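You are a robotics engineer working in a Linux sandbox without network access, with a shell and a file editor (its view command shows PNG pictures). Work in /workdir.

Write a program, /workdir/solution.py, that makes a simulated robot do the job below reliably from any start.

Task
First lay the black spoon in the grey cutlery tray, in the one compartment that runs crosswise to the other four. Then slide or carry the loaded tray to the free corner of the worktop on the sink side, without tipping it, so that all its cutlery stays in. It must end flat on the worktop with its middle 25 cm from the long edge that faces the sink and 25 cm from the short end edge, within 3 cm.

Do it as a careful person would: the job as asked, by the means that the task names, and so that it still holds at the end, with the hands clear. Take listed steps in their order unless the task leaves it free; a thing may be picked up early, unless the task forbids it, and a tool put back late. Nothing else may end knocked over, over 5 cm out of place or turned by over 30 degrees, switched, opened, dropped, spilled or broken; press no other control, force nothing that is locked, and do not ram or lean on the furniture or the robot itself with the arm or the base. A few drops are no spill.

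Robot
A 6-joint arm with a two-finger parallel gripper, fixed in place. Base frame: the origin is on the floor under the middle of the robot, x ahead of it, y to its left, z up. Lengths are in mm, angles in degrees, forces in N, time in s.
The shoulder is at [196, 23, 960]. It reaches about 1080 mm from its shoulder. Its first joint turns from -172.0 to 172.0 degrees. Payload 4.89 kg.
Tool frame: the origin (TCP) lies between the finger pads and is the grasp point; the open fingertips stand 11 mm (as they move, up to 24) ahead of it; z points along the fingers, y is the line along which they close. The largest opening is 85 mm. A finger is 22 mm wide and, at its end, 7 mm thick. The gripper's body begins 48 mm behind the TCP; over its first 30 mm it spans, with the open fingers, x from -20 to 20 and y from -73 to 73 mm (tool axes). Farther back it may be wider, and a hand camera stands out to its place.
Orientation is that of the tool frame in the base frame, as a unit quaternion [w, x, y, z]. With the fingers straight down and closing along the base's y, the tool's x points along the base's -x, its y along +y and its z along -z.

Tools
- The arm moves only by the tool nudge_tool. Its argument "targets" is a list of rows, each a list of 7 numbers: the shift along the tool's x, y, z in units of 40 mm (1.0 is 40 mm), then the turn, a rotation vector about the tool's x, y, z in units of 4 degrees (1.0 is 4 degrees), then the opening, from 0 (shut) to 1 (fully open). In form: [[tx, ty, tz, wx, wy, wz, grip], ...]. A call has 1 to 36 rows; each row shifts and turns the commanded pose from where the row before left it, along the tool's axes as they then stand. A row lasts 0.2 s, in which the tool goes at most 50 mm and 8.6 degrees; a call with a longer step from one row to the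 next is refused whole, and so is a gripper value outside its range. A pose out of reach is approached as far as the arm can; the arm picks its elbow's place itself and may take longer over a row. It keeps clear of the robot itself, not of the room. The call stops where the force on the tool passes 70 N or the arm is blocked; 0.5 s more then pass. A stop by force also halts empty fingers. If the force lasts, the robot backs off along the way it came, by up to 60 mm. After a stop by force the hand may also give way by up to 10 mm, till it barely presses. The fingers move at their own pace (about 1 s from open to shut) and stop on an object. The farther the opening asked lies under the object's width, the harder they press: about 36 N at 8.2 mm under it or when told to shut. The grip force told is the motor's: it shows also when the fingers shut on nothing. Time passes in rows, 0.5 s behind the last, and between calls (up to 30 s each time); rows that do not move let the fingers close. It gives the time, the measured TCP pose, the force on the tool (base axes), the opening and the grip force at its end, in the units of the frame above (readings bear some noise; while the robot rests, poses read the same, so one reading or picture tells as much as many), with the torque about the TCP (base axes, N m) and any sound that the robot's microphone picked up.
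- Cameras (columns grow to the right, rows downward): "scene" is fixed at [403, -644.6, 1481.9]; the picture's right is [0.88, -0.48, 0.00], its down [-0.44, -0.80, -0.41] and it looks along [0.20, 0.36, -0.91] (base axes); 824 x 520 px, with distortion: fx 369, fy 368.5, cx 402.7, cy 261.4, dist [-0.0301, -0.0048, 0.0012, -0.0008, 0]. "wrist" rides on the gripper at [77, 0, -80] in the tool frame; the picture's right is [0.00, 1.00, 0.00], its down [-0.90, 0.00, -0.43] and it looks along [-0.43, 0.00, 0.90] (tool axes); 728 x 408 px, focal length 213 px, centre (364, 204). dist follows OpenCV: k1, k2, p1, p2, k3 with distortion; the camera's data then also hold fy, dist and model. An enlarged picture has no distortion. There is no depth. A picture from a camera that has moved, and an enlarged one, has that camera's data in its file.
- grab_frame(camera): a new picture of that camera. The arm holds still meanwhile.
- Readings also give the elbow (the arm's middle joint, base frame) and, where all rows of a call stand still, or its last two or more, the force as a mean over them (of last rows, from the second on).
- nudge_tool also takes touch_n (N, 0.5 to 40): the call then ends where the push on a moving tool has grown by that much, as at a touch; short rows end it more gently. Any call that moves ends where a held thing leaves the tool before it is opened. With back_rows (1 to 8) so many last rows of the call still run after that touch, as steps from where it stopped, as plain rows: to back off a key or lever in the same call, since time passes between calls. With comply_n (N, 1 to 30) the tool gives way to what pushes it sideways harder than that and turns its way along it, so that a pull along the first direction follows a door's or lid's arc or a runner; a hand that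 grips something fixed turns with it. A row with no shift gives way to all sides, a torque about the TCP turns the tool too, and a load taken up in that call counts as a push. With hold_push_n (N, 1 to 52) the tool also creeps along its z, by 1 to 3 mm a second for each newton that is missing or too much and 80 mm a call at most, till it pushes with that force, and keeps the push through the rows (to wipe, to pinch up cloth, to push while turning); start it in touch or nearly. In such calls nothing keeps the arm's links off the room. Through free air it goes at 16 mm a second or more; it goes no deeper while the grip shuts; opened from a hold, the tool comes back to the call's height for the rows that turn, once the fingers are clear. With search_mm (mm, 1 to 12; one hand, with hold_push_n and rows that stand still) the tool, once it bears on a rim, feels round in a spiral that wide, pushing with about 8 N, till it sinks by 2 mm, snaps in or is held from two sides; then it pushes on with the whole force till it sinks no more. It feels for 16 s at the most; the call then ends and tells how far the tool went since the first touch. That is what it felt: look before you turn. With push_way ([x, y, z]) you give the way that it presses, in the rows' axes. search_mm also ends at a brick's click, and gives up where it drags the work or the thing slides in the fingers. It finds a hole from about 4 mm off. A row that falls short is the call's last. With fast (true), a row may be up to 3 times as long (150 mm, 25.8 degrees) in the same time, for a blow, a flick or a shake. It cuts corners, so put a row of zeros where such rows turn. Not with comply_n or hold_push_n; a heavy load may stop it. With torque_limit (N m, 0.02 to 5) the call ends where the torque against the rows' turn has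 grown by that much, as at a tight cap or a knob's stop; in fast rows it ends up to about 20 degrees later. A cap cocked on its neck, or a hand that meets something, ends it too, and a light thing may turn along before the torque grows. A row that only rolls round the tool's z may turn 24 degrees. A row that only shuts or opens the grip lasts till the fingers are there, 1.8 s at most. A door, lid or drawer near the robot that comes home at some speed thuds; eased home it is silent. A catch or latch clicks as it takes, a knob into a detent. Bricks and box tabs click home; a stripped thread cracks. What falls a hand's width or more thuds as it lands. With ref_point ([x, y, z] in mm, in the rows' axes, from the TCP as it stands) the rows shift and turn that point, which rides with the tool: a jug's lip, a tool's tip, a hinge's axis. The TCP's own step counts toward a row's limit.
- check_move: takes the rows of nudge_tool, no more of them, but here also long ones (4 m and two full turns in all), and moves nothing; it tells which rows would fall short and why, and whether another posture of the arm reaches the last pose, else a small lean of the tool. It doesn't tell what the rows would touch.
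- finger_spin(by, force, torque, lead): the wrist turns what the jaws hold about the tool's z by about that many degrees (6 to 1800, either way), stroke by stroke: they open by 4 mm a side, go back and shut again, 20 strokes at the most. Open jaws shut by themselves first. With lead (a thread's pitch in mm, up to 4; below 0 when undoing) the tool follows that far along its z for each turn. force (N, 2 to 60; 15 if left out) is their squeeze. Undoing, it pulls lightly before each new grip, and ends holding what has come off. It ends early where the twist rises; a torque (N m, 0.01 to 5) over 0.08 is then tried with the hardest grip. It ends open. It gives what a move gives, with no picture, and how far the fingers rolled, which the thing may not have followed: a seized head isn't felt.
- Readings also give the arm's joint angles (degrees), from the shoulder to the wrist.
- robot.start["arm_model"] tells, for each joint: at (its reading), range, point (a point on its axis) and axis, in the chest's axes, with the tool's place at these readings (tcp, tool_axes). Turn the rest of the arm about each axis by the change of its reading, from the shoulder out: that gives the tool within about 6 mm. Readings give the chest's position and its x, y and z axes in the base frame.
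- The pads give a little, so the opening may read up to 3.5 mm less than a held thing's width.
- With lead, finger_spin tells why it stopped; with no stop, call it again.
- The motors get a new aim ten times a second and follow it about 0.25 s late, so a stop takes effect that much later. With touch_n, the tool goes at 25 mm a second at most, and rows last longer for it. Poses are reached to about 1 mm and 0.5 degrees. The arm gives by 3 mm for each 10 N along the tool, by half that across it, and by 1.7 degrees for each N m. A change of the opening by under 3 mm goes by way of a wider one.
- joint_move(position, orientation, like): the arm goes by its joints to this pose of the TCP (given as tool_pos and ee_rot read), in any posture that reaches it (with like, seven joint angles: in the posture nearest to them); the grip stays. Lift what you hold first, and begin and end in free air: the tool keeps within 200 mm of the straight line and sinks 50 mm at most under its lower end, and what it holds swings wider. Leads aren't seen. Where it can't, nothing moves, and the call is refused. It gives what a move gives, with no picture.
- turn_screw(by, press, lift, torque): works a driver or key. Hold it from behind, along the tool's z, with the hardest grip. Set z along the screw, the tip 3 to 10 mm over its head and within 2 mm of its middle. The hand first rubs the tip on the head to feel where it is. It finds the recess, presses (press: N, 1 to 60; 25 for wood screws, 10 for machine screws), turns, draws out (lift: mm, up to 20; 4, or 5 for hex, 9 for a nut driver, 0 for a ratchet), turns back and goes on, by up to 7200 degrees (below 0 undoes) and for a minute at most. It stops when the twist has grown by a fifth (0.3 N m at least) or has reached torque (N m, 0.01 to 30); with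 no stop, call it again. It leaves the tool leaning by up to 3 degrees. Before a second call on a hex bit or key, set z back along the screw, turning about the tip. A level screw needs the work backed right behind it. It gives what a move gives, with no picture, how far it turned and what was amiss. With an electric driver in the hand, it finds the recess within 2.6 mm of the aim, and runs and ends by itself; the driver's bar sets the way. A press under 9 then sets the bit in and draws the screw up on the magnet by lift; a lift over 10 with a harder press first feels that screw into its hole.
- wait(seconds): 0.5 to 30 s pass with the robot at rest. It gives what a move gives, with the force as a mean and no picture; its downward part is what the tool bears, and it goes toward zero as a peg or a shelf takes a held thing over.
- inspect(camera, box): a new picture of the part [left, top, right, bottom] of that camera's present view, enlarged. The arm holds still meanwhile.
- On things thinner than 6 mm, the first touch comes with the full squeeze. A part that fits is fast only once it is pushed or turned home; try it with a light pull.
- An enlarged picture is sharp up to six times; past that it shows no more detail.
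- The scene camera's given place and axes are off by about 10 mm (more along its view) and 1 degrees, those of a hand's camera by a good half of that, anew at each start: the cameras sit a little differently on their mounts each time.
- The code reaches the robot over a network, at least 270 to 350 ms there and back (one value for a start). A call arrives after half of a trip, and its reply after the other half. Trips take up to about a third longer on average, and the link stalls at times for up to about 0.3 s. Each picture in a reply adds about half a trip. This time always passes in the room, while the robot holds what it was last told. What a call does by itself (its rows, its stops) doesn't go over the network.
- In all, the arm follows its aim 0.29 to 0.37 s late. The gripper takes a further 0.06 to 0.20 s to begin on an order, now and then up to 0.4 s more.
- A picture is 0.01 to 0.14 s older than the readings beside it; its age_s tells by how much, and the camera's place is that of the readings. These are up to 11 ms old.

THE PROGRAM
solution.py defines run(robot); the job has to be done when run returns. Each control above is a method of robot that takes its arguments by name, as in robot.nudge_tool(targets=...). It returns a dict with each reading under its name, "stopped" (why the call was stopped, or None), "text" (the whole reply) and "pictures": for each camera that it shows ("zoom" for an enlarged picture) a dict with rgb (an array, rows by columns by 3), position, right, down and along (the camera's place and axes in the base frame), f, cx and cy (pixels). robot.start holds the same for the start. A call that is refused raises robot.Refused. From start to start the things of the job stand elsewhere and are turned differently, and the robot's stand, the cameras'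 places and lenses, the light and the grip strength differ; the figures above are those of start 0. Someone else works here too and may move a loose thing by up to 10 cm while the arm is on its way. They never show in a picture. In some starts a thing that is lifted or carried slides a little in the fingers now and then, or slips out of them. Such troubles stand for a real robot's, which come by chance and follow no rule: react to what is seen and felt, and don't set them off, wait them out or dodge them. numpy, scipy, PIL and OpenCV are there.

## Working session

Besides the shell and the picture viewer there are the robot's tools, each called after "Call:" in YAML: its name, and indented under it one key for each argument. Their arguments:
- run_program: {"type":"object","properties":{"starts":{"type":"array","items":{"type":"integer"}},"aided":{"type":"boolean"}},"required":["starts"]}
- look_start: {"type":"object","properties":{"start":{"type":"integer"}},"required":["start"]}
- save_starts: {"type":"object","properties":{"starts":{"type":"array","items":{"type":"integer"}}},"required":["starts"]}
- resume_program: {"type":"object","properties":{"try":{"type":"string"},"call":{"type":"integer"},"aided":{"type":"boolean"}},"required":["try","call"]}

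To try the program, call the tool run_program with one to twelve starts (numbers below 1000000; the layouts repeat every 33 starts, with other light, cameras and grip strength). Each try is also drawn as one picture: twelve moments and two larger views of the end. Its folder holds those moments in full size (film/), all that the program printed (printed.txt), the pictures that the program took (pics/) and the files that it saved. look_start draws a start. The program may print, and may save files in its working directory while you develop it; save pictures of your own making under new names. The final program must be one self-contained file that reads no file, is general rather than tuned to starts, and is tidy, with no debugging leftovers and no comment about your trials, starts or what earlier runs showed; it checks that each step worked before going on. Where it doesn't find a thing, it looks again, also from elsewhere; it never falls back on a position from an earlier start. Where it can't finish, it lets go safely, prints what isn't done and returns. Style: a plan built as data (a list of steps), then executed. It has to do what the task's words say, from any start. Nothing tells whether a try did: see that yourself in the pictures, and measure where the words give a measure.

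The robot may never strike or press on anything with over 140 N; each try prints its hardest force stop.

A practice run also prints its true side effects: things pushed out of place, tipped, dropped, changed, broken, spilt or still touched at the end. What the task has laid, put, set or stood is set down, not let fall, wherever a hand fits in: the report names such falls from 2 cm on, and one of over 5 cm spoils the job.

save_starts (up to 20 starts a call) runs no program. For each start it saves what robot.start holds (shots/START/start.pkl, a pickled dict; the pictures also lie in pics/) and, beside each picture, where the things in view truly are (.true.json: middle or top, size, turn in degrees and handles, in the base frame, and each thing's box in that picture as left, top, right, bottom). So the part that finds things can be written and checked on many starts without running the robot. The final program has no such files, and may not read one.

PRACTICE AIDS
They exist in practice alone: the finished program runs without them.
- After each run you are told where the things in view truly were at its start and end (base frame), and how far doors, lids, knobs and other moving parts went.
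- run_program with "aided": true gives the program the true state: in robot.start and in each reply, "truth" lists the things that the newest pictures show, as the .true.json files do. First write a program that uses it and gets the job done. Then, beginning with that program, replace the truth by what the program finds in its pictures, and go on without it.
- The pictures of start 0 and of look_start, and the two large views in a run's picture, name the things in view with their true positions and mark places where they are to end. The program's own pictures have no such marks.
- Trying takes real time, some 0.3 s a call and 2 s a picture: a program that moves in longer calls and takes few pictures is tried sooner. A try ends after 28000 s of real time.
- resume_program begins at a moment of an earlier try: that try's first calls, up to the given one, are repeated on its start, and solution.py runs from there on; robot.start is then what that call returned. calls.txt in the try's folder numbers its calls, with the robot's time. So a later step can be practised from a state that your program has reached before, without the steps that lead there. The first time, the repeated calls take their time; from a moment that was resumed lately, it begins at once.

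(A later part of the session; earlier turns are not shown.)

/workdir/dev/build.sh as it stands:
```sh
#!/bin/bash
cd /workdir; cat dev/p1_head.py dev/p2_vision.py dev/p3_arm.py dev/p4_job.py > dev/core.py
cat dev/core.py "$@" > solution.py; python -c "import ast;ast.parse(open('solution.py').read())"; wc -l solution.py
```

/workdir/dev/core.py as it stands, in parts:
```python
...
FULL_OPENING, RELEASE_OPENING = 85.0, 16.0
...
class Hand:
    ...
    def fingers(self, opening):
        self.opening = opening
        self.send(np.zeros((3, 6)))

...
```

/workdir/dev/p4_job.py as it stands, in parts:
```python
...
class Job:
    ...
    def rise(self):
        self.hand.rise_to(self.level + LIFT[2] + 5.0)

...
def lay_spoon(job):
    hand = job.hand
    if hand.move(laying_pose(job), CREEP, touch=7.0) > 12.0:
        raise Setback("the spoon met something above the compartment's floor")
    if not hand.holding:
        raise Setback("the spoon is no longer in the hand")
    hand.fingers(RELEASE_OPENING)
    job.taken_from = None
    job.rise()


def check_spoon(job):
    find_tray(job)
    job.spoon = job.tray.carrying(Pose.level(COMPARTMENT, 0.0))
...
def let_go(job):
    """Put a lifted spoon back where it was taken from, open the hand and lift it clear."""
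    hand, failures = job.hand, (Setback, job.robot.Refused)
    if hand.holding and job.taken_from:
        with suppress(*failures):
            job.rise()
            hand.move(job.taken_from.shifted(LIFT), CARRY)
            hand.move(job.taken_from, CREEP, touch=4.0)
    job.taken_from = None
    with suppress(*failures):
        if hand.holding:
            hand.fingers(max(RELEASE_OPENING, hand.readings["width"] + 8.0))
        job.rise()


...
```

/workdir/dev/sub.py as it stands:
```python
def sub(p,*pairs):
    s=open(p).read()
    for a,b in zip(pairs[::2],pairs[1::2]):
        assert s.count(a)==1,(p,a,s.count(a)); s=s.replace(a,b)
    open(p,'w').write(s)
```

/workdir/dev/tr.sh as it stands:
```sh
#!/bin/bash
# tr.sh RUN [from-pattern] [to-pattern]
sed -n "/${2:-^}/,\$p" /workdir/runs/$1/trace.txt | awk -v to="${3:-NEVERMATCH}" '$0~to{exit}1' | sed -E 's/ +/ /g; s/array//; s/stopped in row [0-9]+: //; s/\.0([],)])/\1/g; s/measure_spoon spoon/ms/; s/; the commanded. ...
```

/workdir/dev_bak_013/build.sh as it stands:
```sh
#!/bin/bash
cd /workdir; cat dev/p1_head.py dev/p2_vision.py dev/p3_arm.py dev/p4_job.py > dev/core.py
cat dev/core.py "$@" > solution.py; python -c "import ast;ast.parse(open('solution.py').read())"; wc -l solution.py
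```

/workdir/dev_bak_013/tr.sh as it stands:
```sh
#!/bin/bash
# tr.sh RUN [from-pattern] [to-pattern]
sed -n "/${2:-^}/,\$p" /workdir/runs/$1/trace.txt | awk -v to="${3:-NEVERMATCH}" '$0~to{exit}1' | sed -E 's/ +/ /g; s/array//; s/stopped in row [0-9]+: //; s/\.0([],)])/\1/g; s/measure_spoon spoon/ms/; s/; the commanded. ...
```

Call:
run_program:
  starts: [126,133,2061,2018,2020,2025,2027,2030,2072,2075,2097,2048]
  aided: true

```text
start 126: the program ran to its end; ended at 242 s after 81 calls; force stops 0; side effects: none; picture: runs/033_start126/film.png
truly, at the start (base frame, mm): black spoon middle [690.0, -602.0, 925.0], turned 174.0 degrees; tray top [751.0, -370.0, 918.0], turned 180.0 degrees; cutlery tray middle [751.0, -232.0, 939.0], turned 180.0 degrees; peninsula worktop top [815.0, -420.0, 914.0], turned 180.0 degrees
truly, at the end (base frame, mm): black spoon middle [644.0, -41.0, 929.0], turned -179.0 degrees; tray top [647.0, -39.0, 918.0], turned -180.0 degrees; cutlery tray middle [647.0, 99.0, 939.0], turned -180.0 degrees; peninsula worktop top [815.0, -420.0, 914.0], turned 180.0 degrees; fork middle [629.0, 132.0, 929.0], turned 90.0 degrees; dessert spoon middle [681.0, 132.0, 927.0], turned 90.0 degrees; fork middle [597.0, 132.0, 929.0], turned 90.0 degrees; kitchen scale tare button middle [954.0, 187.0, 933.0], slid to -0.0 (shut 0.0, open 2.0); plastic board middle [1040.0, -130.0, 919.0], turned -88.0 degrees
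truly, parts that move: kitchen scale tare button slides from 0 (shut) to 2 (open) mm: -0 at the start, -0 to -0 on the way, -0 at the end; curry jar inner flap turns from 0 (shut) to 110 (open) degrees: -0 at the start, -0 to -0 on the way, -0 at the end; curry jar flip lid turns from 0 (shut) to 170 (open) degrees: 152 at the start, 152 to 152 on the way, 152 at the end
The tray's middle is 247 mm from the long edge and 248 mm from the end edge.
Done: the spoon lies in the crosswise compartment and the tray stands at the corner.

start 133: the program ran to its end; ended at 326 s after 114 calls; force stops 0; side effects: none; picture: runs/033_start133/film.png
truly, at the start (base frame, mm): black spoon middle [599.0, -540.0, 925.0], turned -46.0 degrees; tray top [589.0, -390.0, 918.0], turned 180.0 degrees; cutlery tray middle [589.0, -252.0, 939.0], turned 180.0 degrees; peninsula worktop top [765.0, -370.0, 914.0], turned 180.0 degrees
truly, at the end (base frame, mm): black spoon middle [600.0, 7.0, 929.0], turned 0.0 degrees; tray top [602.0, 9.0, 918.0], turned 180.0 degrees; cutlery tray middle [602.0, 147.0, 939.0], turned 180.0 degrees; peninsula worktop top [765.0, -370.0, 914.0], turned 180.0 degrees; fork middle [584.0, 180.0, 929.0], turned 90.0 degrees; dessert spoon middle [636.0, 180.0, 927.0], turned 90.0 degrees; fork middle [552.0, 181.0, 929.0], turned 90.0 degrees; kitchen scale tare button middle [904.0, 191.0, 933.0], slid to -0.0 (shut 0.0, open 2.0); plastic board middle [990.0, -80.0, 919.0], turned -88.0 degrees
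truly, parts that move: kitchen scale tare button slides from 0 (shut) to 2 (open) mm: -0 at the start, -0 to -0 on the way, -0 at the end
Could not grip the spoon: the spoon does not show where it was
Could not lay the spoon in the compartment: stopped in row 15: the held thing left the tool; the commanded pose is now the measured one
The tray's middle is 251 mm from the long edge and 250 mm from the end edge.
Done: the spoon lies in the crosswise compartment and the tray stands at the corner.

start 2061: the program ran to its end; ended at 266 s after 96 calls; force stops 0; side effects: none; picture: runs/033_start2061/film.png
truly, at the start (base frame, mm): black spoon middle [649.0, -608.0, 925.0], turned -16.0 degrees; tray top [679.0, -504.0, 918.0], turned 180.0 degrees; cutlery tray middle [679.0, -366.0, 939.0], turned 180.0 degrees; peninsula worktop top [815.0, -470.0, 914.0], turned 180.0 degrees
truly, at the end (base frame, mm): black spoon middle [647.0, -92.0, 929.0], turned 0.0 degrees; tray top [650.0, -88.0, 918.0], turned -180.0 degrees; cutlery tray middle [650.0, 50.0, 939.0], turned -180.0 degrees; peninsula worktop top [815.0, -470.0, 914.0], turned 180.0 degrees; fork middle [632.0, 82.0, 929.0], turned 90.0 degrees; dessert spoon middle [685.0, 83.0, 927.0], turned 90.0 degrees; fork middle [600.0, 82.0, 929.0], turned 90.0 degrees; kitchen scale tare button middle [915.0, 65.0, 933.0], slid to -0.0 (shut 0.0, open 2.0); plastic board middle [1040.0, -180.0, 919.0], turned -88.0 degrees; kitchen scale middle [1001.0, 120.0, 923.0], turned -90.0 degrees
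truly, parts that move: kitchen scale tare button slides from 0 (shut) to 2 (open) mm: -0 at the start, -0 to -0 on the way, -0 at the end
Could not grip the spoon: the spoon does not show where it was
The tray's middle is 249 mm from the long edge and 249 mm from the end edge.
Done: the spoon lies in the crosswise compartment and the tray stands at the corner.

start 2018: the program ran to its end; ended at 213 s after 79 calls; force stops 0; side effects: none; picture: runs/033_start2018/film.png
truly, at the start (base frame, mm): black spoon middle [408.0, -690.0, 925.0], turned 98.0 degrees; tray top [579.0, -411.0, 918.0], turned 180.0 degrees; cutlery tray middle [579.0, -273.0, 939.0], turned 180.0 degrees; fork middle [561.0, -240.0, 929.0], turned 90.0 degrees; dessert spoon middle [613.0, -240.0, 927.0], turned 90.0 degrees
truly, at the end (base frame, mm): black spoon middle [597.0, -42.0, 929.0], turned 180.0 degrees; tray top [599.0, -40.0, 918.0], turned 180.0 degrees; cutlery tray middle [599.0, 98.0, 939.0], turned 180.0 degrees; peninsula worktop top [765.0, -420.0, 914.0], turned 180.0 degrees; fork middle [581.0, 131.0, 929.0], turned 90.0 degrees; dessert spoon middle [633.0, 131.0, 927.0], turned 90.0 degrees; fork middle [549.0, 131.0, 929.0], turned 90.0 degrees; kitchen scale tare button middle [904.0, 159.0, 933.0], slid to -0.0 (shut 0.0, open 2.0); plastic board middle [990.0, -130.0, 919.0], turned -88.0 degrees
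truly, parts that move: kitchen scale tare button slides from 0 (shut) to 2 (open) mm: -0 at the start, -0 to -0 on the way, -0 at the end
The tray's middle is 249 mm from the long edge and 250 mm from the end edge.
Done: the spoon lies in the crosswise compartment and the tray stands at the corner.

start 2020: the program ran to its end; ended at 300 s after 113 calls; force stops 0; side effects: none; picture: runs/033_start2020/film.png
truly, at the start (base frame, mm): black spoon middle [495.0, -768.0, 925.0], turned 14.0 degrees; tray top [440.0, -612.0, 918.0], turned 180.0 degrees; cutlery tray middle [440.0, -474.0, 939.0], turned 180.0 degrees; peninsula worktop top [715.0, -420.0, 914.0], turned 180.0 degrees; kitchen scale tare button middle [777.0, 115.0, 933.0], slid to -0.0 (shut 0.0, open 2.0); kitchen scale middle [863.0, 170.0, 923.0], turned -90.0 degrees
truly, at the end (base frame, mm): black spoon middle [548.0, -38.0, 929.0], turned 0.0 degrees; tray top [547.0, -39.0, 918.0], turned -180.0 degrees; cutlery tray middle [547.0, 99.0, 939.0], turned -180.0 degrees; peninsula worktop top [715.0, -420.0, 914.0], turned 180.0 degrees; dessert spoon middle [580.0, 132.0, 927.0], turned 90.0 degrees; fork middle [528.0, 132.0, 929.0], turned 90.0 degrees; fork middle [496.0, 132.0, 929.0], turned 90.0 degrees; kitchen scale tare button middle [777.0, 115.0, 933.0], slid to -0.0 (shut 0.0, open 2.0); kitchen scale middle [863.0, 170.0, 923.0], turned -90.0 degrees; plastic board middle [940.0, -130.0, 919.0], turned -88.0 degrees
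truly, parts that move: kitchen scale tare button slides from 0 (shut) to 2 (open) mm: -0 at the start, -0 to -0 on the way, -0 at the end
Could not carry the spoon to the tray: the spoon is no longer in the hand
Could not measure the tray: stopped in row 1: the held thing left the tool; the commanded pose is now the measured one
Could not grip the spoon: the fingers met something on the way down
The tray's middle is 247 mm from the long edge and 250 mm from the end edge.
Done: the spoon lies in the crosswise compartment and the tray stands at the corner.

start 2025: the program ran to its end; ended at 220 s after 78 calls; force stops 0; side effects: none; picture: runs/033_start2025/film.png
truly, at the start (base frame, mm): black spoon middle [547.0, -641.0, 925.0], turned -49.0 degrees; tray top [654.0, -360.0, 918.0], turned 180.0 degrees; cutlery tray middle [654.0, -222.0, 939.0], turned 180.0 degrees; peninsula worktop top [715.0, -420.0, 914.0], turned 180.0 degrees; fork middle [604.0, -189.0, 929.0], turned 90.0 degrees; fork middle [636.0, -189.0, 929.0], turned 90.0 degrees; dessert spoon middle [688.0, -189.0, 927.0], turned 90.0 degrees
truly, at the end (base frame, mm): black spoon middle [549.0, -41.0, 929.0], turned -1.0 degrees; tray top [548.0, -39.0, 918.0], turned 180.0 degrees; cutlery tray middle [549.0, 99.0, 939.0], turned 180.0 degrees; peninsula worktop top [715.0, -420.0, 914.0], turned 180.0 degrees; dessert spoon middle [583.0, 132.0, 927.0], turned 90.0 degrees; fork middle [531.0, 132.0, 929.0], turned 90.0 degrees; fork middle [499.0, 132.0, 929.0], turned 90.0 degrees; plastic board middle [940.0, -130.0, 919.0], turned -88.0 degrees
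truly, parts that move: kitchen scale tare button slides from 0 (shut) to 2 (open) mm: -0 at the start, -0 to -0 on the way, -0 at the end; curry jar flip lid turns from 0 (shut) to 170 (open) degrees: 152 at the start, 152 to 152 on the way, 152 at the end; curry jar inner flap turns from 0 (shut) to 110 (open) degrees: -0 at the start, -0 to -0 on the way, -0 at the end
The tray's middle is 248 mm from the long edge and 249 mm from the end edge.
Done: the spoon lies in the crosswise compartment and the tray stands at the corner.

start 2027: the program ran to its end; ended at 254 s after 98 calls; force stops 0; side effects: none; picture: runs/033_start2027/film.png
truly, at the start (base frame, mm): black spoon middle [519.0, -617.0, 925.0], turned -71.0 degrees; tray top [654.0, -425.0, 918.0], turned 180.0 degrees; cutlery tray middle [654.0, -287.0, 939.0], turned 180.0 degrees; peninsula worktop top [715.0, -470.0, 914.0], turned 180.0 degrees
truly, at the end (base frame, mm): black spoon middle [554.0, -90.0, 929.0], turned 0.0 degrees; tray top [552.0, -89.0, 918.0], turned 180.0 degrees; cutlery tray middle [552.0, 49.0, 939.0], turned 180.0 degrees; peninsula worktop top [715.0, -470.0, 914.0], turned 180.0 degrees; dessert spoon middle [587.0, 81.0, 927.0], turned 90.0 degrees; fork middle [535.0, 82.0, 929.0], turned 90.0 degrees; fork middle [503.0, 82.0, 929.0], turned 90.0 degrees; kitchen scale tare button middle [854.0, 137.0, 933.0], slid to -0.0 (shut 0.0, open 2.0); plastic board middle [940.0, -180.0, 919.0], turned -88.0 degrees
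truly, parts that move: kitchen scale tare button slides from 0 (shut) to 2 (open) mm: -0 at the start, -0 to -0 on the way, -0 at the end; curry jar inner flap turns from 0 (shut) to 110 (open) degrees: -0 at the start, -0 to -0 on the way, -0 at the end
Could not grip the spoon: the spoon does not show where it was
The tray's middle is 250 mm from the long edge and 250 mm from the end edge.
Done: the spoon lies in the crosswise compartment and the tray stands at the corner.

start 2030: the program ran to its end; ended at 244 s after 94 calls; force stops 0; side effects: none; picture: runs/033_start2030/film.png
truly, at the start (base frame, mm): black spoon middle [767.0, -664.0, 925.0], turned -173.0 degrees; tray top [726.0, -400.0, 918.0], turned 180.0 degrees; cutlery tray middle [726.0, -262.0, 939.0], turned 180.0 degrees; fork middle [708.0, -229.0, 929.0], turned 90.0 degrees; dessert spoon middle [760.0, -229.0, 927.0], turned 90.0 degrees
truly, at the end (base frame, mm): black spoon middle [647.0, -38.0, 929.0], turned 179.0 degrees; tray top [647.0, -36.0, 918.0], turned 180.0 degrees; cutlery tray middle [648.0, 102.0, 939.0], turned 180.0 degrees; peninsula worktop top [815.0, -420.0, 914.0], turned 180.0 degrees; fork middle [630.0, 135.0, 929.0], turned 90.0 degrees; dessert spoon middle [682.0, 134.0, 927.0], turned 90.0 degrees; fork middle [598.0, 135.0, 929.0], turned 90.0 degrees; kitchen scale tare button middle [907.0, 115.0, 933.0], slid to -0.0 (shut 0.0, open 2.0); plastic board middle [1040.0, -130.0, 919.0], turned -88.0 degrees; kitchen scale middle [993.0, 170.0, 923.0], turned -90.0 degrees
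truly, parts that move: kitchen scale tare button slides from 0 (shut) to 2 (open) mm: -0 at the start, -0 to -0 on the way, -0 at the end; curry jar flip lid turns from 0 (shut) to 170 (open) degrees: 152 at the start, 152 to 152 on the way, 152 at the end; curry jar inner flap turns from 0 (shut) to 110 (open) degrees: -0 at the start, -0 to -0 on the way, -0 at the end
Could not grip the spoon: the spoon does not show where it was
The tray's middle is 249 mm from the long edge and 248 mm from the end edge.
Done: the spoon lies in the crosswise compartment and the tray stands at the corner.

start 2072: the program ran to its end; ended at 214 s after 78 calls; force stops 0; side effects: none; picture: runs/033_start2072/film.png
truly, at the start (base frame, mm): black spoon middle [432.0, -447.0, 925.0], turned -106.0 degrees; tray top [667.0, -335.0, 918.0], turned 180.0 degrees; cutlery tray middle [667.0, -197.0, 939.0], turned 180.0 degrees; peninsula worktop top [765.0, -370.0, 914.0], turned 180.0 degrees; fork middle [617.0, -164.0, 929.0], turned 90.0 degrees; fork middle [649.0, -164.0, 929.0], turned 90.0 degrees; dessert spoon middle [701.0, -164.0, 927.0], turned 90.0 degrees
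truly, at the end (base frame, mm): black spoon middle [596.0, 13.0, 929.0], turned -180.0 degrees; tray top [599.0, 12.0, 918.0], turned -180.0 degrees; cutlery tray middle [599.0, 150.0, 939.0], turned -180.0 degrees; peninsula worktop top [765.0, -370.0, 914.0], turned 180.0 degrees; fork middle [581.0, 183.0, 929.0], turned 90.0 degrees; dessert spoon middle [633.0, 183.0, 927.0], turned 90.0 degrees; fork middle [549.0, 183.0, 929.0], turned 90.0 degrees; plastic board middle [990.0, -80.0, 919.0], turned -88.0 degrees
truly, parts that move: kitchen scale tare button slides from 0 (shut) to 2 (open) mm: -0 at the start, -0 to -0 on the way, -0 at the end; curry jar flip lid turns from 0 (shut) to 170 (open) degrees: 152 at the start, 152 to 152 on the way, 152 at the end; curry jar inner flap turns from 0 (shut) to 110 (open) degrees: -0 at the start, -0 to -0 on the way, -0 at the end
The tray's middle is 249 mm from the long edge and 249 mm from the end edge.
Done: the spoon lies in the crosswise compartment and the tray stands at the corner.

start 2075: the program ran to its end; ended at 215 s after 78 calls; force stops 0; side effects: none; picture: runs/033_start2075/film.png
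truly, at the start (base frame, mm): black spoon middle [542.0, -666.0, 925.0], turned 145.0 degrees; tray top [551.0, -438.0, 918.0], turned 180.0 degrees; cutlery tray middle [551.0, -300.0, 939.0], turned 180.0 degrees; peninsula worktop top [765.0, -370.0, 914.0], turned 180.0 degrees; dessert spoon middle [585.0, -267.0, 927.0], turned 90.0 degrees; fork middle [533.0, -267.0, 929.0], turned 90.0 degrees; fork middle [501.0, -267.0, 929.0], turned 90.0 degrees
truly, at the end (base frame, mm): black spoon middle [593.0, 7.0, 929.0], turned -180.0 degrees; tray top [597.0, 8.0, 918.0], turned 180.0 degrees; cutlery tray middle [597.0, 146.0, 939.0], turned 180.0 degrees; peninsula worktop top [765.0, -370.0, 914.0], turned 180.0 degrees; fork middle [580.0, 179.0, 929.0], turned 90.0 degrees; dessert spoon middle [632.0, 179.0, 927.0], turned 90.0 degrees; fork middle [548.0, 180.0, 929.0], turned 90.0 degrees; plastic board middle [990.0, -80.0, 919.0], turned -88.0 degrees; kitchen scale middle [990.0, 185.0, 923.0], turned -90.0 degrees
truly, parts that move: kitchen scale tare button slides from 0 (shut) to 2 (open) mm: -0 at the start, -0 to -0 on the way, -0 at the end
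The tray's middle is 249 mm from the long edge and 252 mm from the end edge.
Done: the spoon lies in the crosswise compartment and the tray stands at the corner.

start 2097: the program ran to its end; ended at 251 s after 95 calls; force stops 0; side effects: none; picture: runs/033_start2097/film.png
truly, at the start (base frame, mm): black spoon middle [437.0, -604.0, 925.0], turned 42.0 degrees; tray top [588.0, -364.0, 918.0], turned 180.0 degrees; cutlery tray middle [588.0, -226.0, 939.0], turned 180.0 degrees; peninsula worktop top [715.0, -420.0, 914.0], turned 180.0 degrees; fork middle [538.0, -193.0, 929.0], turned 90.0 degrees
truly, at the end (base frame, mm): black spoon middle [548.0, -37.0, 929.0], turned 0.0 degrees; tray top [549.0, -36.0, 918.0], turned -180.0 degrees; cutlery tray middle [549.0, 102.0, 939.0], turned -180.0 degrees; peninsula worktop top [715.0, -420.0, 914.0], turned 180.0 degrees; fork middle [530.0, 135.0, 929.0], turned 90.0 degrees; dessert spoon middle [583.0, 135.0, 927.0], turned 90.0 degrees; fork middle [498.0, 135.0, 929.0], turned 90.0 degrees; kitchen scale tare button middle [778.0, 115.0, 933.0], slid to -0.0 (shut 0.0, open 2.0); kitchen scale middle [864.0, 170.0, 923.0], turned -90.0 degrees; plastic board middle [940.0, -130.0, 919.0], turned -88.0 degrees
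truly, parts that move: kitchen scale tare button slides from 0 (shut) to 2 (open) mm: -0 at the start, -0 to -0 on the way, -0 at the end; curry jar flip lid turns from 0 (shut) to 170 (open) degrees: 152 at the start, 152 to 152 on the way, 152 at the end
Could not grip the spoon: the spoon does not show where it was
The tray's middle is 248 mm from the long edge and 247 mm from the end edge.
Done: the spoon lies in the crosswise compartment and the tray stands at the corner.

start 2048: the program ran to its end; ended at 278 s after 96 calls; force stops 0; side effects: none; picture: runs/033_start2048/film.png
truly, at the start (base frame, mm): black spoon middle [636.0, -588.0, 925.0], turned 63.0 degrees; tray top [518.0, -393.0, 918.0], turned 180.0 degrees; cutlery tray middle [518.0, -255.0, 939.0], turned 180.0 degrees; peninsula worktop top [715.0, -370.0, 914.0], turned 180.0 degrees; fork middle [468.0, -222.0, 929.0], turned 90.0 degrees; fork middle [500.0, -222.0, 929.0], turned 90.0 degrees; dessert spoon middle [552.0, -222.0, 927.0], turned 90.0 degrees
truly, at the end (base frame, mm): black spoon middle [546.0, 14.0, 929.0], turned 2.0 degrees; tray top [549.0, 14.0, 918.0], turned -180.0 degrees; cutlery tray middle [548.0, 152.0, 939.0], turned -180.0 degrees; peninsula worktop top [715.0, -370.0, 914.0], turned 180.0 degrees; fork middle [530.0, 185.0, 929.0], turned 90.0 degrees; dessert spoon middle [582.0, 185.0, 927.0], turned 90.0 degrees; fork middle [498.0, 185.0, 929.0], turned 90.0 degrees; plastic board middle [940.0, -80.0, 919.0], turned -88.0 degrees; kitchen scale tare button middle [944.0, 165.0, 933.0], slid to -0.0 (shut 0.0, open 2.0)
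truly, parts that move: curry jar flip lid turns from 0 (shut) to 170 (open) degrees: 152 at the start, 152 to 152 on the way, 152 at the end; kitchen scale tare button slides from 0 (shut) to 2 (open) mm: -0 at the start, -0 to -0 on the way, -0 at the end
Could not grip the spoon: the spoon does not show where it was
The tray's middle is 248 mm from the long edge and 248 mm from the end edge.
Done: the spoon lies in the crosswise compartment and the tray stands at the corner.
```

```bash
cd /workdir; dev/tr.sh 033_start2020 'find the spoon' 'look at the tray again'; echo; for r in runs/033_*; do echo -n "$r "; grep -E "locate tray" $r/trace.txt | awk '{print $NF}' | sort -n | head -1 | tr '\n' ' '; grep -E "locate corner" $r/trace.txt | awk '{print $NF}' | sort -n | head -1| tr '\n' ' '; grep -E "confirm tray" $r/trace.txt | sed -E 's/.*\] +([0-9]+) ([0-9.]+) shift.*/\2/' | sort -n | head -1 | tr '\n' ' ';  grep -E "confirm spoon" $r/trace.txt | sed -E 's/.*\] +([0-9]+) ([0-9.]+) shift.*/\2/' | sort -n | tr '\n' ' '; echo; done
```

```text
find the spoon t 71.4
 #10 sight ('spoon0', ([-1.5, -0.2, -0.7, -0.3, 0. ]), 1)
 #12 ms ('spoon0', ([-1.7, -0.4, -0.7, -0.4, 0. ]), 1, 0.31, 0)
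choose a grip on the spoon t 81.0
 Grasp [5, 8, 30, -6, -5, 0]
grip the spoon t 81.0
 #13 confirm spoon0 [-1.7 -0.6 -0.7 -0.5 0. ] 22 1.0 shift 0.2 
 move [ 496.6 -766.6 945.7] err [ 1. -0.5 -0.6] F [0, -0.7, -0.3] w 30.1 t 102.0 
 #14 confirm spoon0 [-1.6 -0.7 -0.7 -0.6 0. ] 14 1.0 shift 0.1 
 width 6.5
carry the spoon to the tray t 104.7
 #15 confirm tray [-1.9 -0.3 -0.2 -0.3] 21 1.0 shift 0.4 
>>> Could not carry the spoon to the tray: the spoon is no longer in the hand
measure the tray t 111.3
 move [ 467.1 -474.5 1279.8] err [ -25.3 -136.4 -258.5] F [0.3, 0.9, 1] w 0.0 t 113.0 the held thing left th
>>> Could not measure the tray: the held thing left the tool
measure the tray t 113.0
 #16 locate tray [-1.7 0.3 -1.5 -0.1] 74 1.0
find the spoon t 115.8
 #17 sight ('spoon0', ([-1.9, 1. , -4.7, 0.2, 0. ]), 0.95)
 #19 ms ('spoon0', ([-2.5, 0.3, -0.7, 0.1, 0. ]), 0.93, 0.47, 4)
choose a grip on the spoon t 126.0
 Grasp [5, 12, 20, 0, 0, 0]
grip the spoon t 126.0
 #20 confirm spoon0 [-2.5 0.1 -0.7 0.1 0. ] 22 1.0 shift 0.2 
 move [ 415.5 -605. 953.8] err [1.4 1.6 8. ] F [-1.1, -0.2, 0.5] w 19.7 t 145.8 the force on the tool
>>> Could not grip the spoon: the fingers met something on the way down
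measure the tray t 148.0
 #21 locate tray [-1.5 0.1 -1.7 -0.1] 74 1.0
find the spoon t 150.8
 #22 sight ('spoon0', ([-1.9, 0.3, -4.7, 0.1, 0. ]), 0.93)
 #24 ms ('spoon0', ([-2.8, -0.1, -0.7, 0.1, 0. ]), 0.9, 0.58, 4)
choose a grip on the spoon t 160.2
 Grasp [5, 12, 20, 0, 0, 0]
grip the spoon t 160.2
 #25 confirm spoon0 [-2.8 -0.2 -0.7 0.1 0. ] 22 1.0 shift 0.1 
 move [ 415.2 -604.3 953.8] err [-0.2 0.3 -0.7] F [1.1, 0.1, 0.4] w 19.7 t 179.2 
 #26 confirm spoon0 [-2.8 -0.1 -0.7 0.2 0. ] 14 1.0 shift 0.1 
 width 6.2
carry the spoon to the tray t 182.0
lay the spoon in the compartment t 183.6
 move [ 443.3 -611.9 953.8] err [0.3 1.3 0.7] F [-0.5, 0.2, -0.4] w 6.2 t 186.5 
see the spoon in the compartment t 190.7
 #27 locate tray [-1.6 -0.1 -1.6 -0.1] 74 1.0
 #28 sight ('spoon1', ([ 1. , -0.3, -4.1, -0.6, 0. ]), 0.97)
 #30 ms ('spoon0', ([-2.2, 0.3, -0.7, -0. , 0. ]), 0.97, 0.38, 4)

runs/033_start126 0.87 1.0 0.92 1.0 1.0 
runs/033_start133 0.92 1.0 1.0 0.0 0.92 1.0 1.0 1.0 1.0 
runs/033_start2018 0.99 1.0 1.0 1.0 1.0 
runs/033_start2020 0.92 1.0 0.97 1.0 1.0 1.0 1.0 1.0 
runs/033_start2025 0.94 1.0 0.98 1.0 1.0 
runs/033_start2027 0.99 0.98 1.0 0.0 1.0 1.0 1.0 
runs/033_start2030 0.98 1.0 1.0 0.0 0.93 1.0 1.0 
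runs/033_start2048 0.99 1.0 1.0 0.0 1.0 1.0 1.0 
runs/033_start2061 0.9 1.0 0.93 0.0 0.92 1.0 1.0 
runs/033_start2072 0.99 1.0 0.98 1.0 1.0 
runs/033_start2075 0.95 1.0 0.95 1.0 1.0 
runs/033_start2097 0.99 0.96 0.98 0.0 1.0 1.0 1.0 
```

View /workdir/runs/033_start2020/film.png

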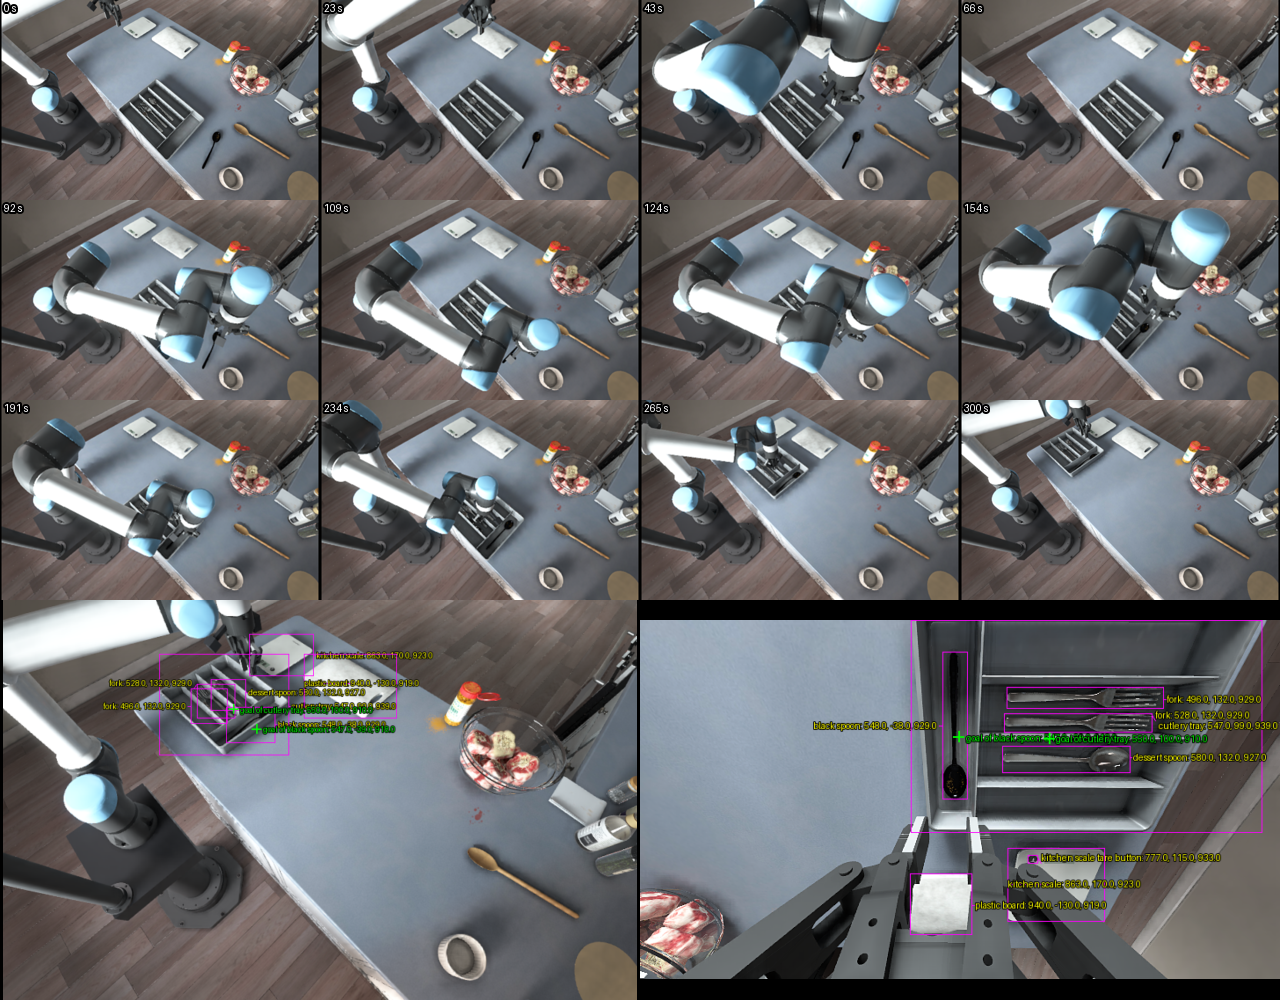

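```bash
cd /workdir && python - <<'E'
import sys; sys.path.insert(0,'dev')
from sub import sub
sub('dev/p4_job.py','''    job.taken_from = None
    with suppress(*failures):
        if hand.holding:
            hand.fingers(max(RELEASE_OPENING, hand.readings["width"] + 8.0))
        job.rise()
''','''    with suppress(*failures):
        if hand.holding or job.taken_from:
            hand.fingers(max(RELEASE_OPENING, hand.readings["width"] + 8.0))
        job.rise()
    job.taken_from = None
''')
E
dev/build.sh dev/tail.py
```

```text
1090 solution.py
```

Call:
run_program:
  starts: [2020,2110,2112,2114,2143,2149,2157,2002,2123,2007,2034,2154]
  aided: true

```text
start 2020: the program ran to its end; ended at 227 s after 81 calls; force stops 0; side effects: none; picture: runs/034_start2020/film.png
truly, at the start (base frame, mm): black spoon middle [495.0, -768.0, 925.0], turned 14.0 degrees; tray top [440.0, -612.0, 918.0], turned 180.0 degrees; cutlery tray middle [440.0, -474.0, 939.0], turned 180.0 degrees; peninsula worktop top [715.0, -420.0, 914.0], turned 180.0 degrees; kitchen scale tare button middle [777.0, 115.0, 933.0], slid to -0.0 (shut 0.0, open 2.0); kitchen scale middle [863.0, 170.0, 923.0], turned -90.0 degrees
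truly, at the end (base frame, mm): black spoon middle [549.0, -40.0, 929.0], turned 0.0 degrees; tray top [551.0, -39.0, 918.0], turned 179.0 degrees; cutlery tray middle [552.0, 99.0, 939.0], turned 179.0 degrees; peninsula worktop top [715.0, -420.0, 914.0], turned 180.0 degrees; fork middle [534.0, 133.0, 929.0], turned 89.0 degrees; dessert spoon middle [586.0, 132.0, 927.0], turned 89.0 degrees; fork middle [502.0, 133.0, 929.0], turned 89.0 degrees; kitchen scale tare button middle [777.0, 115.0, 933.0], slid to -0.0 (shut 0.0, open 2.0); kitchen scale middle [863.0, 170.0, 923.0], turned -90.0 degrees; plastic board middle [940.0, -130.0, 919.0], turned -88.0 degrees
truly, parts that move: kitchen scale tare button slides from 0 (shut) to 2 (open) mm: -0 at the start, -0 to -0 on the way, -0 at the end
The tray's middle is 252 mm from the long edge and 250 mm from the end edge.
Done: the spoon lies in the crosswise compartment and the tray stands at the corner.

start 2110: the program ran to its end; ended at 208 s after 76 calls; force stops 0; side effects: none; picture: runs/034_start2110/film.png
truly, at the start (base frame, mm): black spoon middle [413.0, -568.0, 925.0], turned -61.0 degrees; tray top [657.0, -487.0, 918.0], turned 180.0 degrees; cutlery tray middle [657.0, -349.0, 939.0], turned 180.0 degrees; peninsula worktop top [765.0, -470.0, 914.0], turned 180.0 degrees; fork middle [607.0, -316.0, 929.0], turned 90.0 degrees; fork middle [639.0, -316.0, 929.0], turned 90.0 degrees; dessert spoon middle [691.0, -316.0, 927.0], turned 90.0 degrees
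truly, at the end (base frame, mm): black spoon middle [598.0, -94.0, 929.0], turned -1.0 degrees; tray top [597.0, -94.0, 918.0], turned 180.0 degrees; cutlery tray middle [597.0, 44.0, 939.0], turned 180.0 degrees; peninsula worktop top [765.0, -470.0, 914.0], turned 180.0 degrees; dessert spoon middle [631.0, 77.0, 927.0], turned 90.0 degrees; fork middle [579.0, 77.0, 929.0], turned 90.0 degrees; fork middle [547.0, 77.0, 929.0], turned 90.0 degrees; plastic board middle [990.0, -180.0, 919.0], turned -88.0 degrees
truly, parts that move: curry jar flip lid turns from 0 (shut) to 170 (open) degrees: 152 at the start, 152 to 152 on the way, 152 at the end; curry jar inner flap turns from 0 (shut) to 110 (open) degrees: -0 at the start, -0 to -0 on the way, -0 at the end
The tray's middle is 249 mm from the long edge and 254 mm from the end edge.
Done: the spoon lies in the crosswise compartment and the tray stands at the corner.

start 2112: the program ran to its end; ended at 202 s after 77 calls; force stops 0; side effects: none; picture: runs/034_start2112/film.png
truly, at the start (base frame, mm): black spoon middle [549.0, -567.0, 925.0], turned 11.0 degrees; tray top [672.0, -422.0, 918.0], turned 180.0 degrees; cutlery tray middle [672.0, -284.0, 939.0], turned 180.0 degrees; peninsula worktop top [815.0, -420.0, 914.0], turned 180.0 degrees; fork middle [622.0, -251.0, 929.0], turned 90.0 degrees; fork middle [654.0, -251.0, 929.0], turned 90.0 degrees; dessert spoon middle [706.0, -251.0, 927.0], turned 90.0 degrees
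truly, at the end (base frame, mm): black spoon middle [651.0, -39.0, 929.0], turned 0.0 degrees; tray top [651.0, -39.0, 918.0], turned 180.0 degrees; cutlery tray middle [651.0, 99.0, 939.0], turned 180.0 degrees; peninsula worktop top [815.0, -420.0, 914.0], turned 180.0 degrees; dessert spoon middle [686.0, 132.0, 927.0], turned 90.0 degrees; fork middle [634.0, 132.0, 929.0], turned 90.0 degrees; fork middle [602.0, 132.0, 929.0], turned 90.0 degrees; kitchen scale tare button middle [954.0, 185.0, 933.0], slid to -0.0 (shut 0.0, open 2.0); plastic board middle [1040.0, -130.0, 919.0], turned -88.0 degrees
truly, parts that move: kitchen scale tare button slides from 0 (shut) to 2 (open) mm: -0 at the start, -0 to -0 on the way, -0 at the end; curry jar flip lid turns from 0 (shut) to 170 (open) degrees: 152 at the start, 152 to 152 on the way, 152 at the end
The tray's middle is 252 mm from the long edge and 248 mm from the end edge.
Done: the spoon lies in the crosswise compartment and the tray stands at the corner.

start 2114: the program ran to its end; ended at 467 s after 170 calls; force stops 0; side effects: none; picture: runs/034_start2114/film.png
truly, at the start (base frame, mm): black spoon middle [636.0, -588.0, 925.0], turned 63.0 degrees; tray top [518.0, -393.0, 918.0], turned 180.0 degrees; cutlery tray middle [518.0, -255.0, 939.0], turned 180.0 degrees; peninsula worktop top [715.0, -370.0, 914.0], turned 180.0 degrees; dessert spoon middle [552.0, -222.0, 927.0], turned 90.0 degrees; fork middle [500.0, -222.0, 929.0], turned 90.0 degrees; fork middle [468.0, -222.0, 929.0], turned 90.0 degrees
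truly, at the end (base frame, mm): black spoon middle [550.0, 1.0, 929.0], turned -3.0 degrees; tray top [550.0, 11.0, 918.0], turned 180.0 degrees; cutlery tray middle [551.0, 149.0, 939.0], turned 180.0 degrees; peninsula worktop top [715.0, -370.0, 914.0], turned 180.0 degrees; fork middle [533.0, 183.0, 929.0], turned 90.0 degrees; dessert spoon middle [585.0, 182.0, 927.0], turned 90.0 degrees; fork middle [501.0, 183.0, 929.0], turned 90.0 degrees; plastic board middle [940.0, -80.0, 919.0], turned -88.0 degrees
truly, parts that move: curry jar flip lid turns from 0 (shut) to 170 (open) degrees: 152 at the start, 152 to 152 on the way, 152 at the end
Could not grip the spoon: the spoon does not show where it was
Could not carry the spoon to the tray: stopped in row 11: the held thing left the tool; the commanded pose is now the measured one
Could not carry the spoon to the tray: stopped in row 11: the held thing left the tool; the commanded pose is now the measured one
Could not carry the spoon to the tray: stopped in row 8: the held thing left the tool; the commanded pose is now the measured one
Could not carry the spoon to the tray: stopped in row 7: the held thing left the tool; the commanded pose is now the measured one
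The tray's middle is 251 mm from the long edge and 249 mm from the end edge.
Done: the spoon lies in the crosswise compartment and the tray stands at the corner.

start 2143: the program ran to its end; ended at 337 s after 130 calls; force stops 0; side effects: none; picture: runs/034_start2143/film.png
truly, at the start (base frame, mm): black spoon middle [413.0, -568.0, 925.0], turned -61.0 degrees; tray top [657.0, -487.0, 918.0], turned 180.0 degrees; cutlery tray middle [657.0, -349.0, 939.0], turned 180.0 degrees; peninsula worktop top [765.0, -470.0, 914.0], turned 180.0 degrees
truly, at the end (base frame, mm): black spoon middle [597.0, -96.0, 929.0], turned 1.0 degrees; tray top [599.0, -91.0, 918.0], turned -179.0 degrees; cutlery tray middle [597.0, 47.0, 939.0], turned -179.0 degrees; peninsula worktop top [765.0, -470.0, 914.0], turned 180.0 degrees; dessert spoon middle [631.0, 80.0, 927.0], turned 91.0 degrees; fork middle [579.0, 80.0, 929.0], turned 91.0 degrees; fork middle [547.0, 79.0, 929.0], turned 91.0 degrees; plastic board middle [990.0, -180.0, 919.0], turned -88.0 degrees; kitchen scale tare button middle [978.0, 65.0, 933.0], slid to -0.0 (shut 0.0, open 2.0)
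truly, parts that move: curry jar inner flap turns from 0 (shut) to 110 (open) degrees: -0 at the start, -0 to -0 on the way, -0 at the end; kitchen scale tare button slides from 0 (shut) to 2 (open) mm: -0 at the start, -0 to -0 on the way, -0 at the end
Could not carry the spoon to the tray: stopped in row 7: the held thing left the tool; the commanded pose is now the measured one
Could not grip the spoon: the fingers met something on the way down
Could not carry the spoon to the tray: stopped in row 7: the held thing left the tool; the commanded pose is now the measured one
The tray's middle is 247 mm from the long edge and 249 mm from the end edge.
Done: the spoon lies in the crosswise compartment and the tray stands at the corner.

start 2149: the program ran to its end; ended at 250 s after 95 calls; force stops 0; side effects: none; picture: runs/034_start2149/film.png
truly, at the start (base frame, mm): black spoon middle [686.0, -694.0, 925.0], turned -6.0 degrees; tray top [663.0, -395.0, 918.0], turned 180.0 degrees; cutlery tray middle [663.0, -257.0, 939.0], turned 180.0 degrees; peninsula worktop top [815.0, -420.0, 914.0], turned 180.0 degrees
truly, at the end (base frame, mm): black spoon middle [651.0, -40.0, 929.0], turned -2.0 degrees; tray top [648.0, -38.0, 918.0], turned 180.0 degrees; cutlery tray middle [648.0, 100.0, 939.0], turned 180.0 degrees; peninsula worktop top [815.0, -420.0, 914.0], turned 180.0 degrees; dessert spoon middle [683.0, 133.0, 927.0], turned 90.0 degrees; fork middle [630.0, 133.0, 929.0], turned 90.0 degrees; fork middle [598.0, 133.0, 929.0], turned 90.0 degrees; kitchen scale tare button middle [1002.0, 115.0, 933.0], slid to -0.0 (shut 0.0, open 2.0); plastic board middle [1040.0, -130.0, 919.0], turned -88.0 degrees
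truly, parts that move: curry jar flip lid turns from 0 (shut) to 170 (open) degrees: 152 at the start, 152 to 152 on the way, 152 at the end; kitchen scale tare button slides from 0 (shut) to 2 (open) mm: -0 at the start, -0 to -0 on the way, -0 at the end
Could not grip the spoon: the spoon does not show where it was
The tray's middle is 248 mm from the long edge and 249 mm from the end edge.
Done: the spoon lies in the crosswise compartment and the tray stands at the corner.

start 2157: the program ran to its end; ended at 256 s after 96 calls; force stops 0; side effects: none; picture: runs/034_start2157/film.png
truly, at the start (base frame, mm): black spoon middle [547.0, -641.0, 925.0], turned -50.0 degrees; tray top [654.0, -360.0, 918.0], turned 180.0 degrees; cutlery tray middle [654.0, -222.0, 939.0], turned 180.0 degrees; peninsula worktop top [715.0, -420.0, 914.0], turned 180.0 degrees; fork middle [604.0, -189.0, 929.0], turned 90.0 degrees; fork middle [636.0, -189.0, 929.0], turned 90.0 degrees; dessert spoon middle [688.0, -189.0, 927.0], turned 90.0 degrees
truly, at the end (base frame, mm): black spoon middle [549.0, -42.0, 929.0], turned 0.0 degrees; tray top [549.0, -40.0, 918.0], turned 180.0 degrees; cutlery tray middle [550.0, 98.0, 939.0], turned 180.0 degrees; peninsula worktop top [715.0, -420.0, 914.0], turned 180.0 degrees; dessert spoon middle [585.0, 130.0, 927.0], turned 90.0 degrees; fork middle [533.0, 131.0, 929.0], turned 90.0 degrees; fork middle [501.0, 131.0, 929.0], turned 90.0 degrees; plastic board middle [940.0, -130.0, 919.0], turned -88.0 degrees; kitchen scale tare button middle [954.0, 115.0, 933.0], slid to -0.0 (shut 0.0, open 2.0)
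truly, parts that move: kitchen scale tare button slides from 0 (shut) to 2 (open) mm: -0 at the start, -0 to -0 on the way, -0 at the end; curry jar flip lid turns from 0 (shut) to 170 (open) degrees: 152 at the start, 152 to 152 on the way, 152 at the end; curry jar inner flap turns from 0 (shut) to 110 (open) degrees: -0 at the start, -0 to -0 on the way, -0 at the end
Could not grip the spoon: the spoon does not show where it was
The tray's middle is 250 mm from the long edge and 250 mm from the end edge.
Done: the spoon lies in the crosswise compartment and the tray stands at the corner.

start 2002: the program ran to its end; ended at 218 s after 77 calls; force stops 0; side effects: none; picture: runs/034_start2002/film.png
truly, at the start (base frame, mm): black spoon middle [639.0, -781.0, 925.0], turned 95.0 degrees; tray top [667.0, -416.0, 918.0], turned 180.0 degrees; cutlery tray middle [667.0, -278.0, 939.0], turned 180.0 degrees; peninsula worktop top [765.0, -420.0, 914.0], turned 180.0 degrees; fork middle [617.0, -245.0, 929.0], turned 90.0 degrees; fork middle [649.0, -245.0, 929.0], turned 90.0 degrees; dessert spoon middle [701.0, -245.0, 927.0], turned 90.0 degrees
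truly, at the end (base frame, mm): black spoon middle [602.0, -41.0, 929.0], turned 179.0 degrees; tray top [600.0, -37.0, 918.0], turned 179.0 degrees; cutlery tray middle [602.0, 101.0, 939.0], turned 179.0 degrees; peninsula worktop top [765.0, -420.0, 914.0], turned 180.0 degrees; dessert spoon middle [636.0, 134.0, 927.0], turned 89.0 degrees; fork middle [585.0, 134.0, 929.0], turned 89.0 degrees; fork middle [553.0, 135.0, 929.0], turned 89.0 degrees; plastic board middle [990.0, -130.0, 919.0], turned -88.0 degrees
truly, parts that move: curry jar flip lid turns from 0 (shut) to 170 (open) degrees: 152 at the start, 152 to 152 on the way, 152 at the end; curry jar inner flap turns from 0 (shut) to 110 (open) degrees: -0 at the start, -0 to -0 on the way, -0 at the end
The tray's middle is 252 mm from the long edge and 247 mm from the end edge.
Done: the spoon lies in the crosswise compartment and the tray stands at the corner.

start 2123: the program ran to its end; ended at 218 s after 80 calls; force stops 0; side effects: none; picture: runs/034_start2123/film.png
truly, at the start (base frame, mm): black spoon middle [405.0, -763.0, 925.0], turned -92.0 degrees; tray top [613.0, -531.0, 918.0], turned 180.0 degrees; cutlery tray middle [613.0, -393.0, 939.0], turned 180.0 degrees; peninsula worktop top [765.0, -470.0, 914.0], turned 180.0 degrees; fork middle [563.0, -360.0, 929.0], turned 90.0 degrees; fork middle [595.0, -360.0, 929.0], turned 90.0 degrees; dessert spoon middle [647.0, -360.0, 927.0], turned 90.0 degrees
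truly, at the end (base frame, mm): black spoon middle [596.0, -89.0, 929.0], turned -180.0 degrees; tray top [600.0, -88.0, 918.0], turned 180.0 degrees; cutlery tray middle [601.0, 50.0, 939.0], turned 180.0 degrees; peninsula worktop top [765.0, -470.0, 914.0], turned 180.0 degrees; fork middle [583.0, 83.0, 929.0], turned 90.0 degrees; dessert spoon middle [635.0, 83.0, 927.0], turned 90.0 degrees; fork middle [551.0, 83.0, 929.0], turned 90.0 degrees; kitchen scale tare button middle [829.0, 65.0, 933.0], slid to -0.0 (shut 0.0, open 2.0); kitchen scale middle [915.0, 120.0, 923.0], turned -90.0 degrees; plastic board middle [990.0, -180.0, 919.0], turned -88.0 degrees
truly, parts that move: kitchen scale tare button slides from 0 (shut) to 2 (open) mm: -0 at the start, -0 to -0 on the way, -0 at the end
The tray's middle is 249 mm from the long edge and 248 mm from the end edge.
Done: the spoon lies in the crosswise compartment and the tray stands at the corner.

start 2007: the program ran to its end; ended at 221 s after 78 calls; force stops 0; side effects: none; picture: runs/034_start2007/film.png
truly, at the start (base frame, mm): black spoon middle [689.0, -602.0, 925.0], turned 174.0 degrees; tray top [751.0, -370.0, 918.0], turned 180.0 degrees; cutlery tray middle [751.0, -232.0, 939.0], turned 180.0 degrees; peninsula worktop top [815.0, -420.0, 914.0], turned 180.0 degrees; fork middle [701.0, -199.0, 929.0], turned 90.0 degrees; fork middle [733.0, -199.0, 929.0], turned 90.0 degrees; dessert spoon middle [785.0, -199.0, 927.0], turned 90.0 degrees
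truly, at the end (base frame, mm): black spoon middle [647.0, -40.0, 929.0], turned -180.0 degrees; tray top [648.0, -39.0, 918.0], turned 180.0 degrees; cutlery tray middle [649.0, 99.0, 939.0], turned 180.0 degrees; peninsula worktop top [815.0, -420.0, 914.0], turned 180.0 degrees; fork middle [631.0, 132.0, 929.0], turned 90.0 degrees; dessert spoon middle [683.0, 132.0, 927.0], turned 90.0 degrees; fork middle [599.0, 133.0, 929.0], turned 90.0 degrees; plastic board middle [1040.0, -130.0, 919.0], turned -88.0 degrees
truly, parts that move: kitchen scale tare button slides from 0 (shut) to 2 (open) mm: -0 at the start, -0 to -0 on the way, -0 at the end; curry jar flip lid turns from 0 (shut) to 170 (open) degrees: 152 at the start, 152 to 152 on the way, 152 at the end; curry jar inner flap turns from 0 (shut) to 110 (open) degrees: -0 at the start, -0 to -0 on the way, -0 at the end
The tray's middle is 249 mm from the long edge and 250 mm from the end edge.
Done: the spoon lies in the crosswise compartment and the tray stands at the corner.

start 2034: the program ran to its end; ended at 271 s after 96 calls; force stops 0; side effects: none; picture: runs/034_start2034/film.png
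truly, at the start (base frame, mm): black spoon middle [418.0, -646.0, 925.0], turned 101.0 degrees; tray top [721.0, -441.0, 918.0], turned 180.0 degrees; cutlery tray middle [721.0, -303.0, 939.0], turned 180.0 degrees; peninsula worktop top [765.0, -420.0, 914.0], turned 180.0 degrees
truly, at the end (base frame, mm): black spoon middle [596.0, -37.0, 929.0], turned 180.0 degrees; tray top [596.0, -38.0, 918.0], turned 180.0 degrees; cutlery tray middle [596.0, 100.0, 939.0], turned 180.0 degrees; peninsula worktop top [765.0, -420.0, 914.0], turned 180.0 degrees; dessert spoon middle [631.0, 133.0, 927.0], turned 90.0 degrees; fork middle [579.0, 133.0, 929.0], turned 90.0 degrees; fork middle [547.0, 133.0, 929.0], turned 90.0 degrees; kitchen scale tare button middle [904.0, 70.0, 933.0], slid to -0.0 (shut 0.0, open 2.0); plastic board middle [990.0, -130.0, 919.0], turned -88.0 degrees; kitchen scale middle [990.0, 125.0, 923.0], turned -90.0 degrees
truly, parts that move: curry jar inner flap turns from 0 (shut) to 110 (open) degrees: -0 at the start, -0 to -0 on the way, -0 at the end; curry jar flip lid turns from 0 (shut) to 170 (open) degrees: 152 at the start, 152 to 152 on the way, 152 at the end; kitchen scale tare button slides from 0 (shut) to 2 (open) mm: -0 at the start, -0 to -0 on the way, -0 at the end
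Could not grip the spoon: the spoon does not show where it was
The tray's middle is 247 mm from the long edge and 249 mm from the end edge.
Done: the spoon lies in the crosswise compartment and the tray stands at the corner.

start 2154: the program ran to its end; ended at 340 s after 135 calls; force stops 0; side effects: none; picture: runs/034_start2154/film.png
truly, at the start (base frame, mm): black spoon middle [546.0, -526.0, 925.0], turned -162.0 degrees; tray top [564.0, -338.0, 918.0], turned 180.0 degrees; cutlery tray middle [564.0, -200.0, 939.0], turned 180.0 degrees; peninsula worktop top [715.0, -370.0, 914.0], turned 180.0 degrees; fork middle [514.0, -167.0, 929.0], turned 90.0 degrees; fork middle [546.0, -167.0, 929.0], turned 90.0 degrees
truly, at the end (base frame, mm): black spoon middle [554.0, 13.0, 929.0], turned -180.0 degrees; tray top [552.0, 12.0, 918.0], turned -180.0 degrees; cutlery tray middle [552.0, 150.0, 939.0], turned -180.0 degrees; peninsula worktop top [715.0, -370.0, 914.0], turned 180.0 degrees; dessert spoon middle [586.0, 183.0, 927.0], turned 90.0 degrees; fork middle [534.0, 183.0, 929.0], turned 90.0 degrees; fork middle [502.0, 183.0, 929.0], turned 90.0 degrees; plastic board middle [940.0, -80.0, 919.0], turned -88.0 degrees
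truly, parts that move: curry jar flip lid turns from 0 (shut) to 170 (open) degrees: 152 at the start, 152 to 152 on the way, 152 at the end; kitchen scale tare button slides from 0 (shut) to 2 (open) mm: -0 at the start, -0 to -0 on the way, -0 at the end
Could not carry the spoon to the tray: stopped in row 7: the held thing left the tool; the commanded pose is now the measured one
Could not carry the spoon to the tray: stopped in row 6: the held thing left the tool; the commanded pose is now the measured one
Could not lay the spoon in the compartment: stopped in row 9: the held thing left the tool; the commanded pose is now the measured one
The tray's middle is 252 mm from the long edge and 249 mm from the end edge.
Done: the spoon lies in the crosswise compartment and the tray stands at the corner.
```

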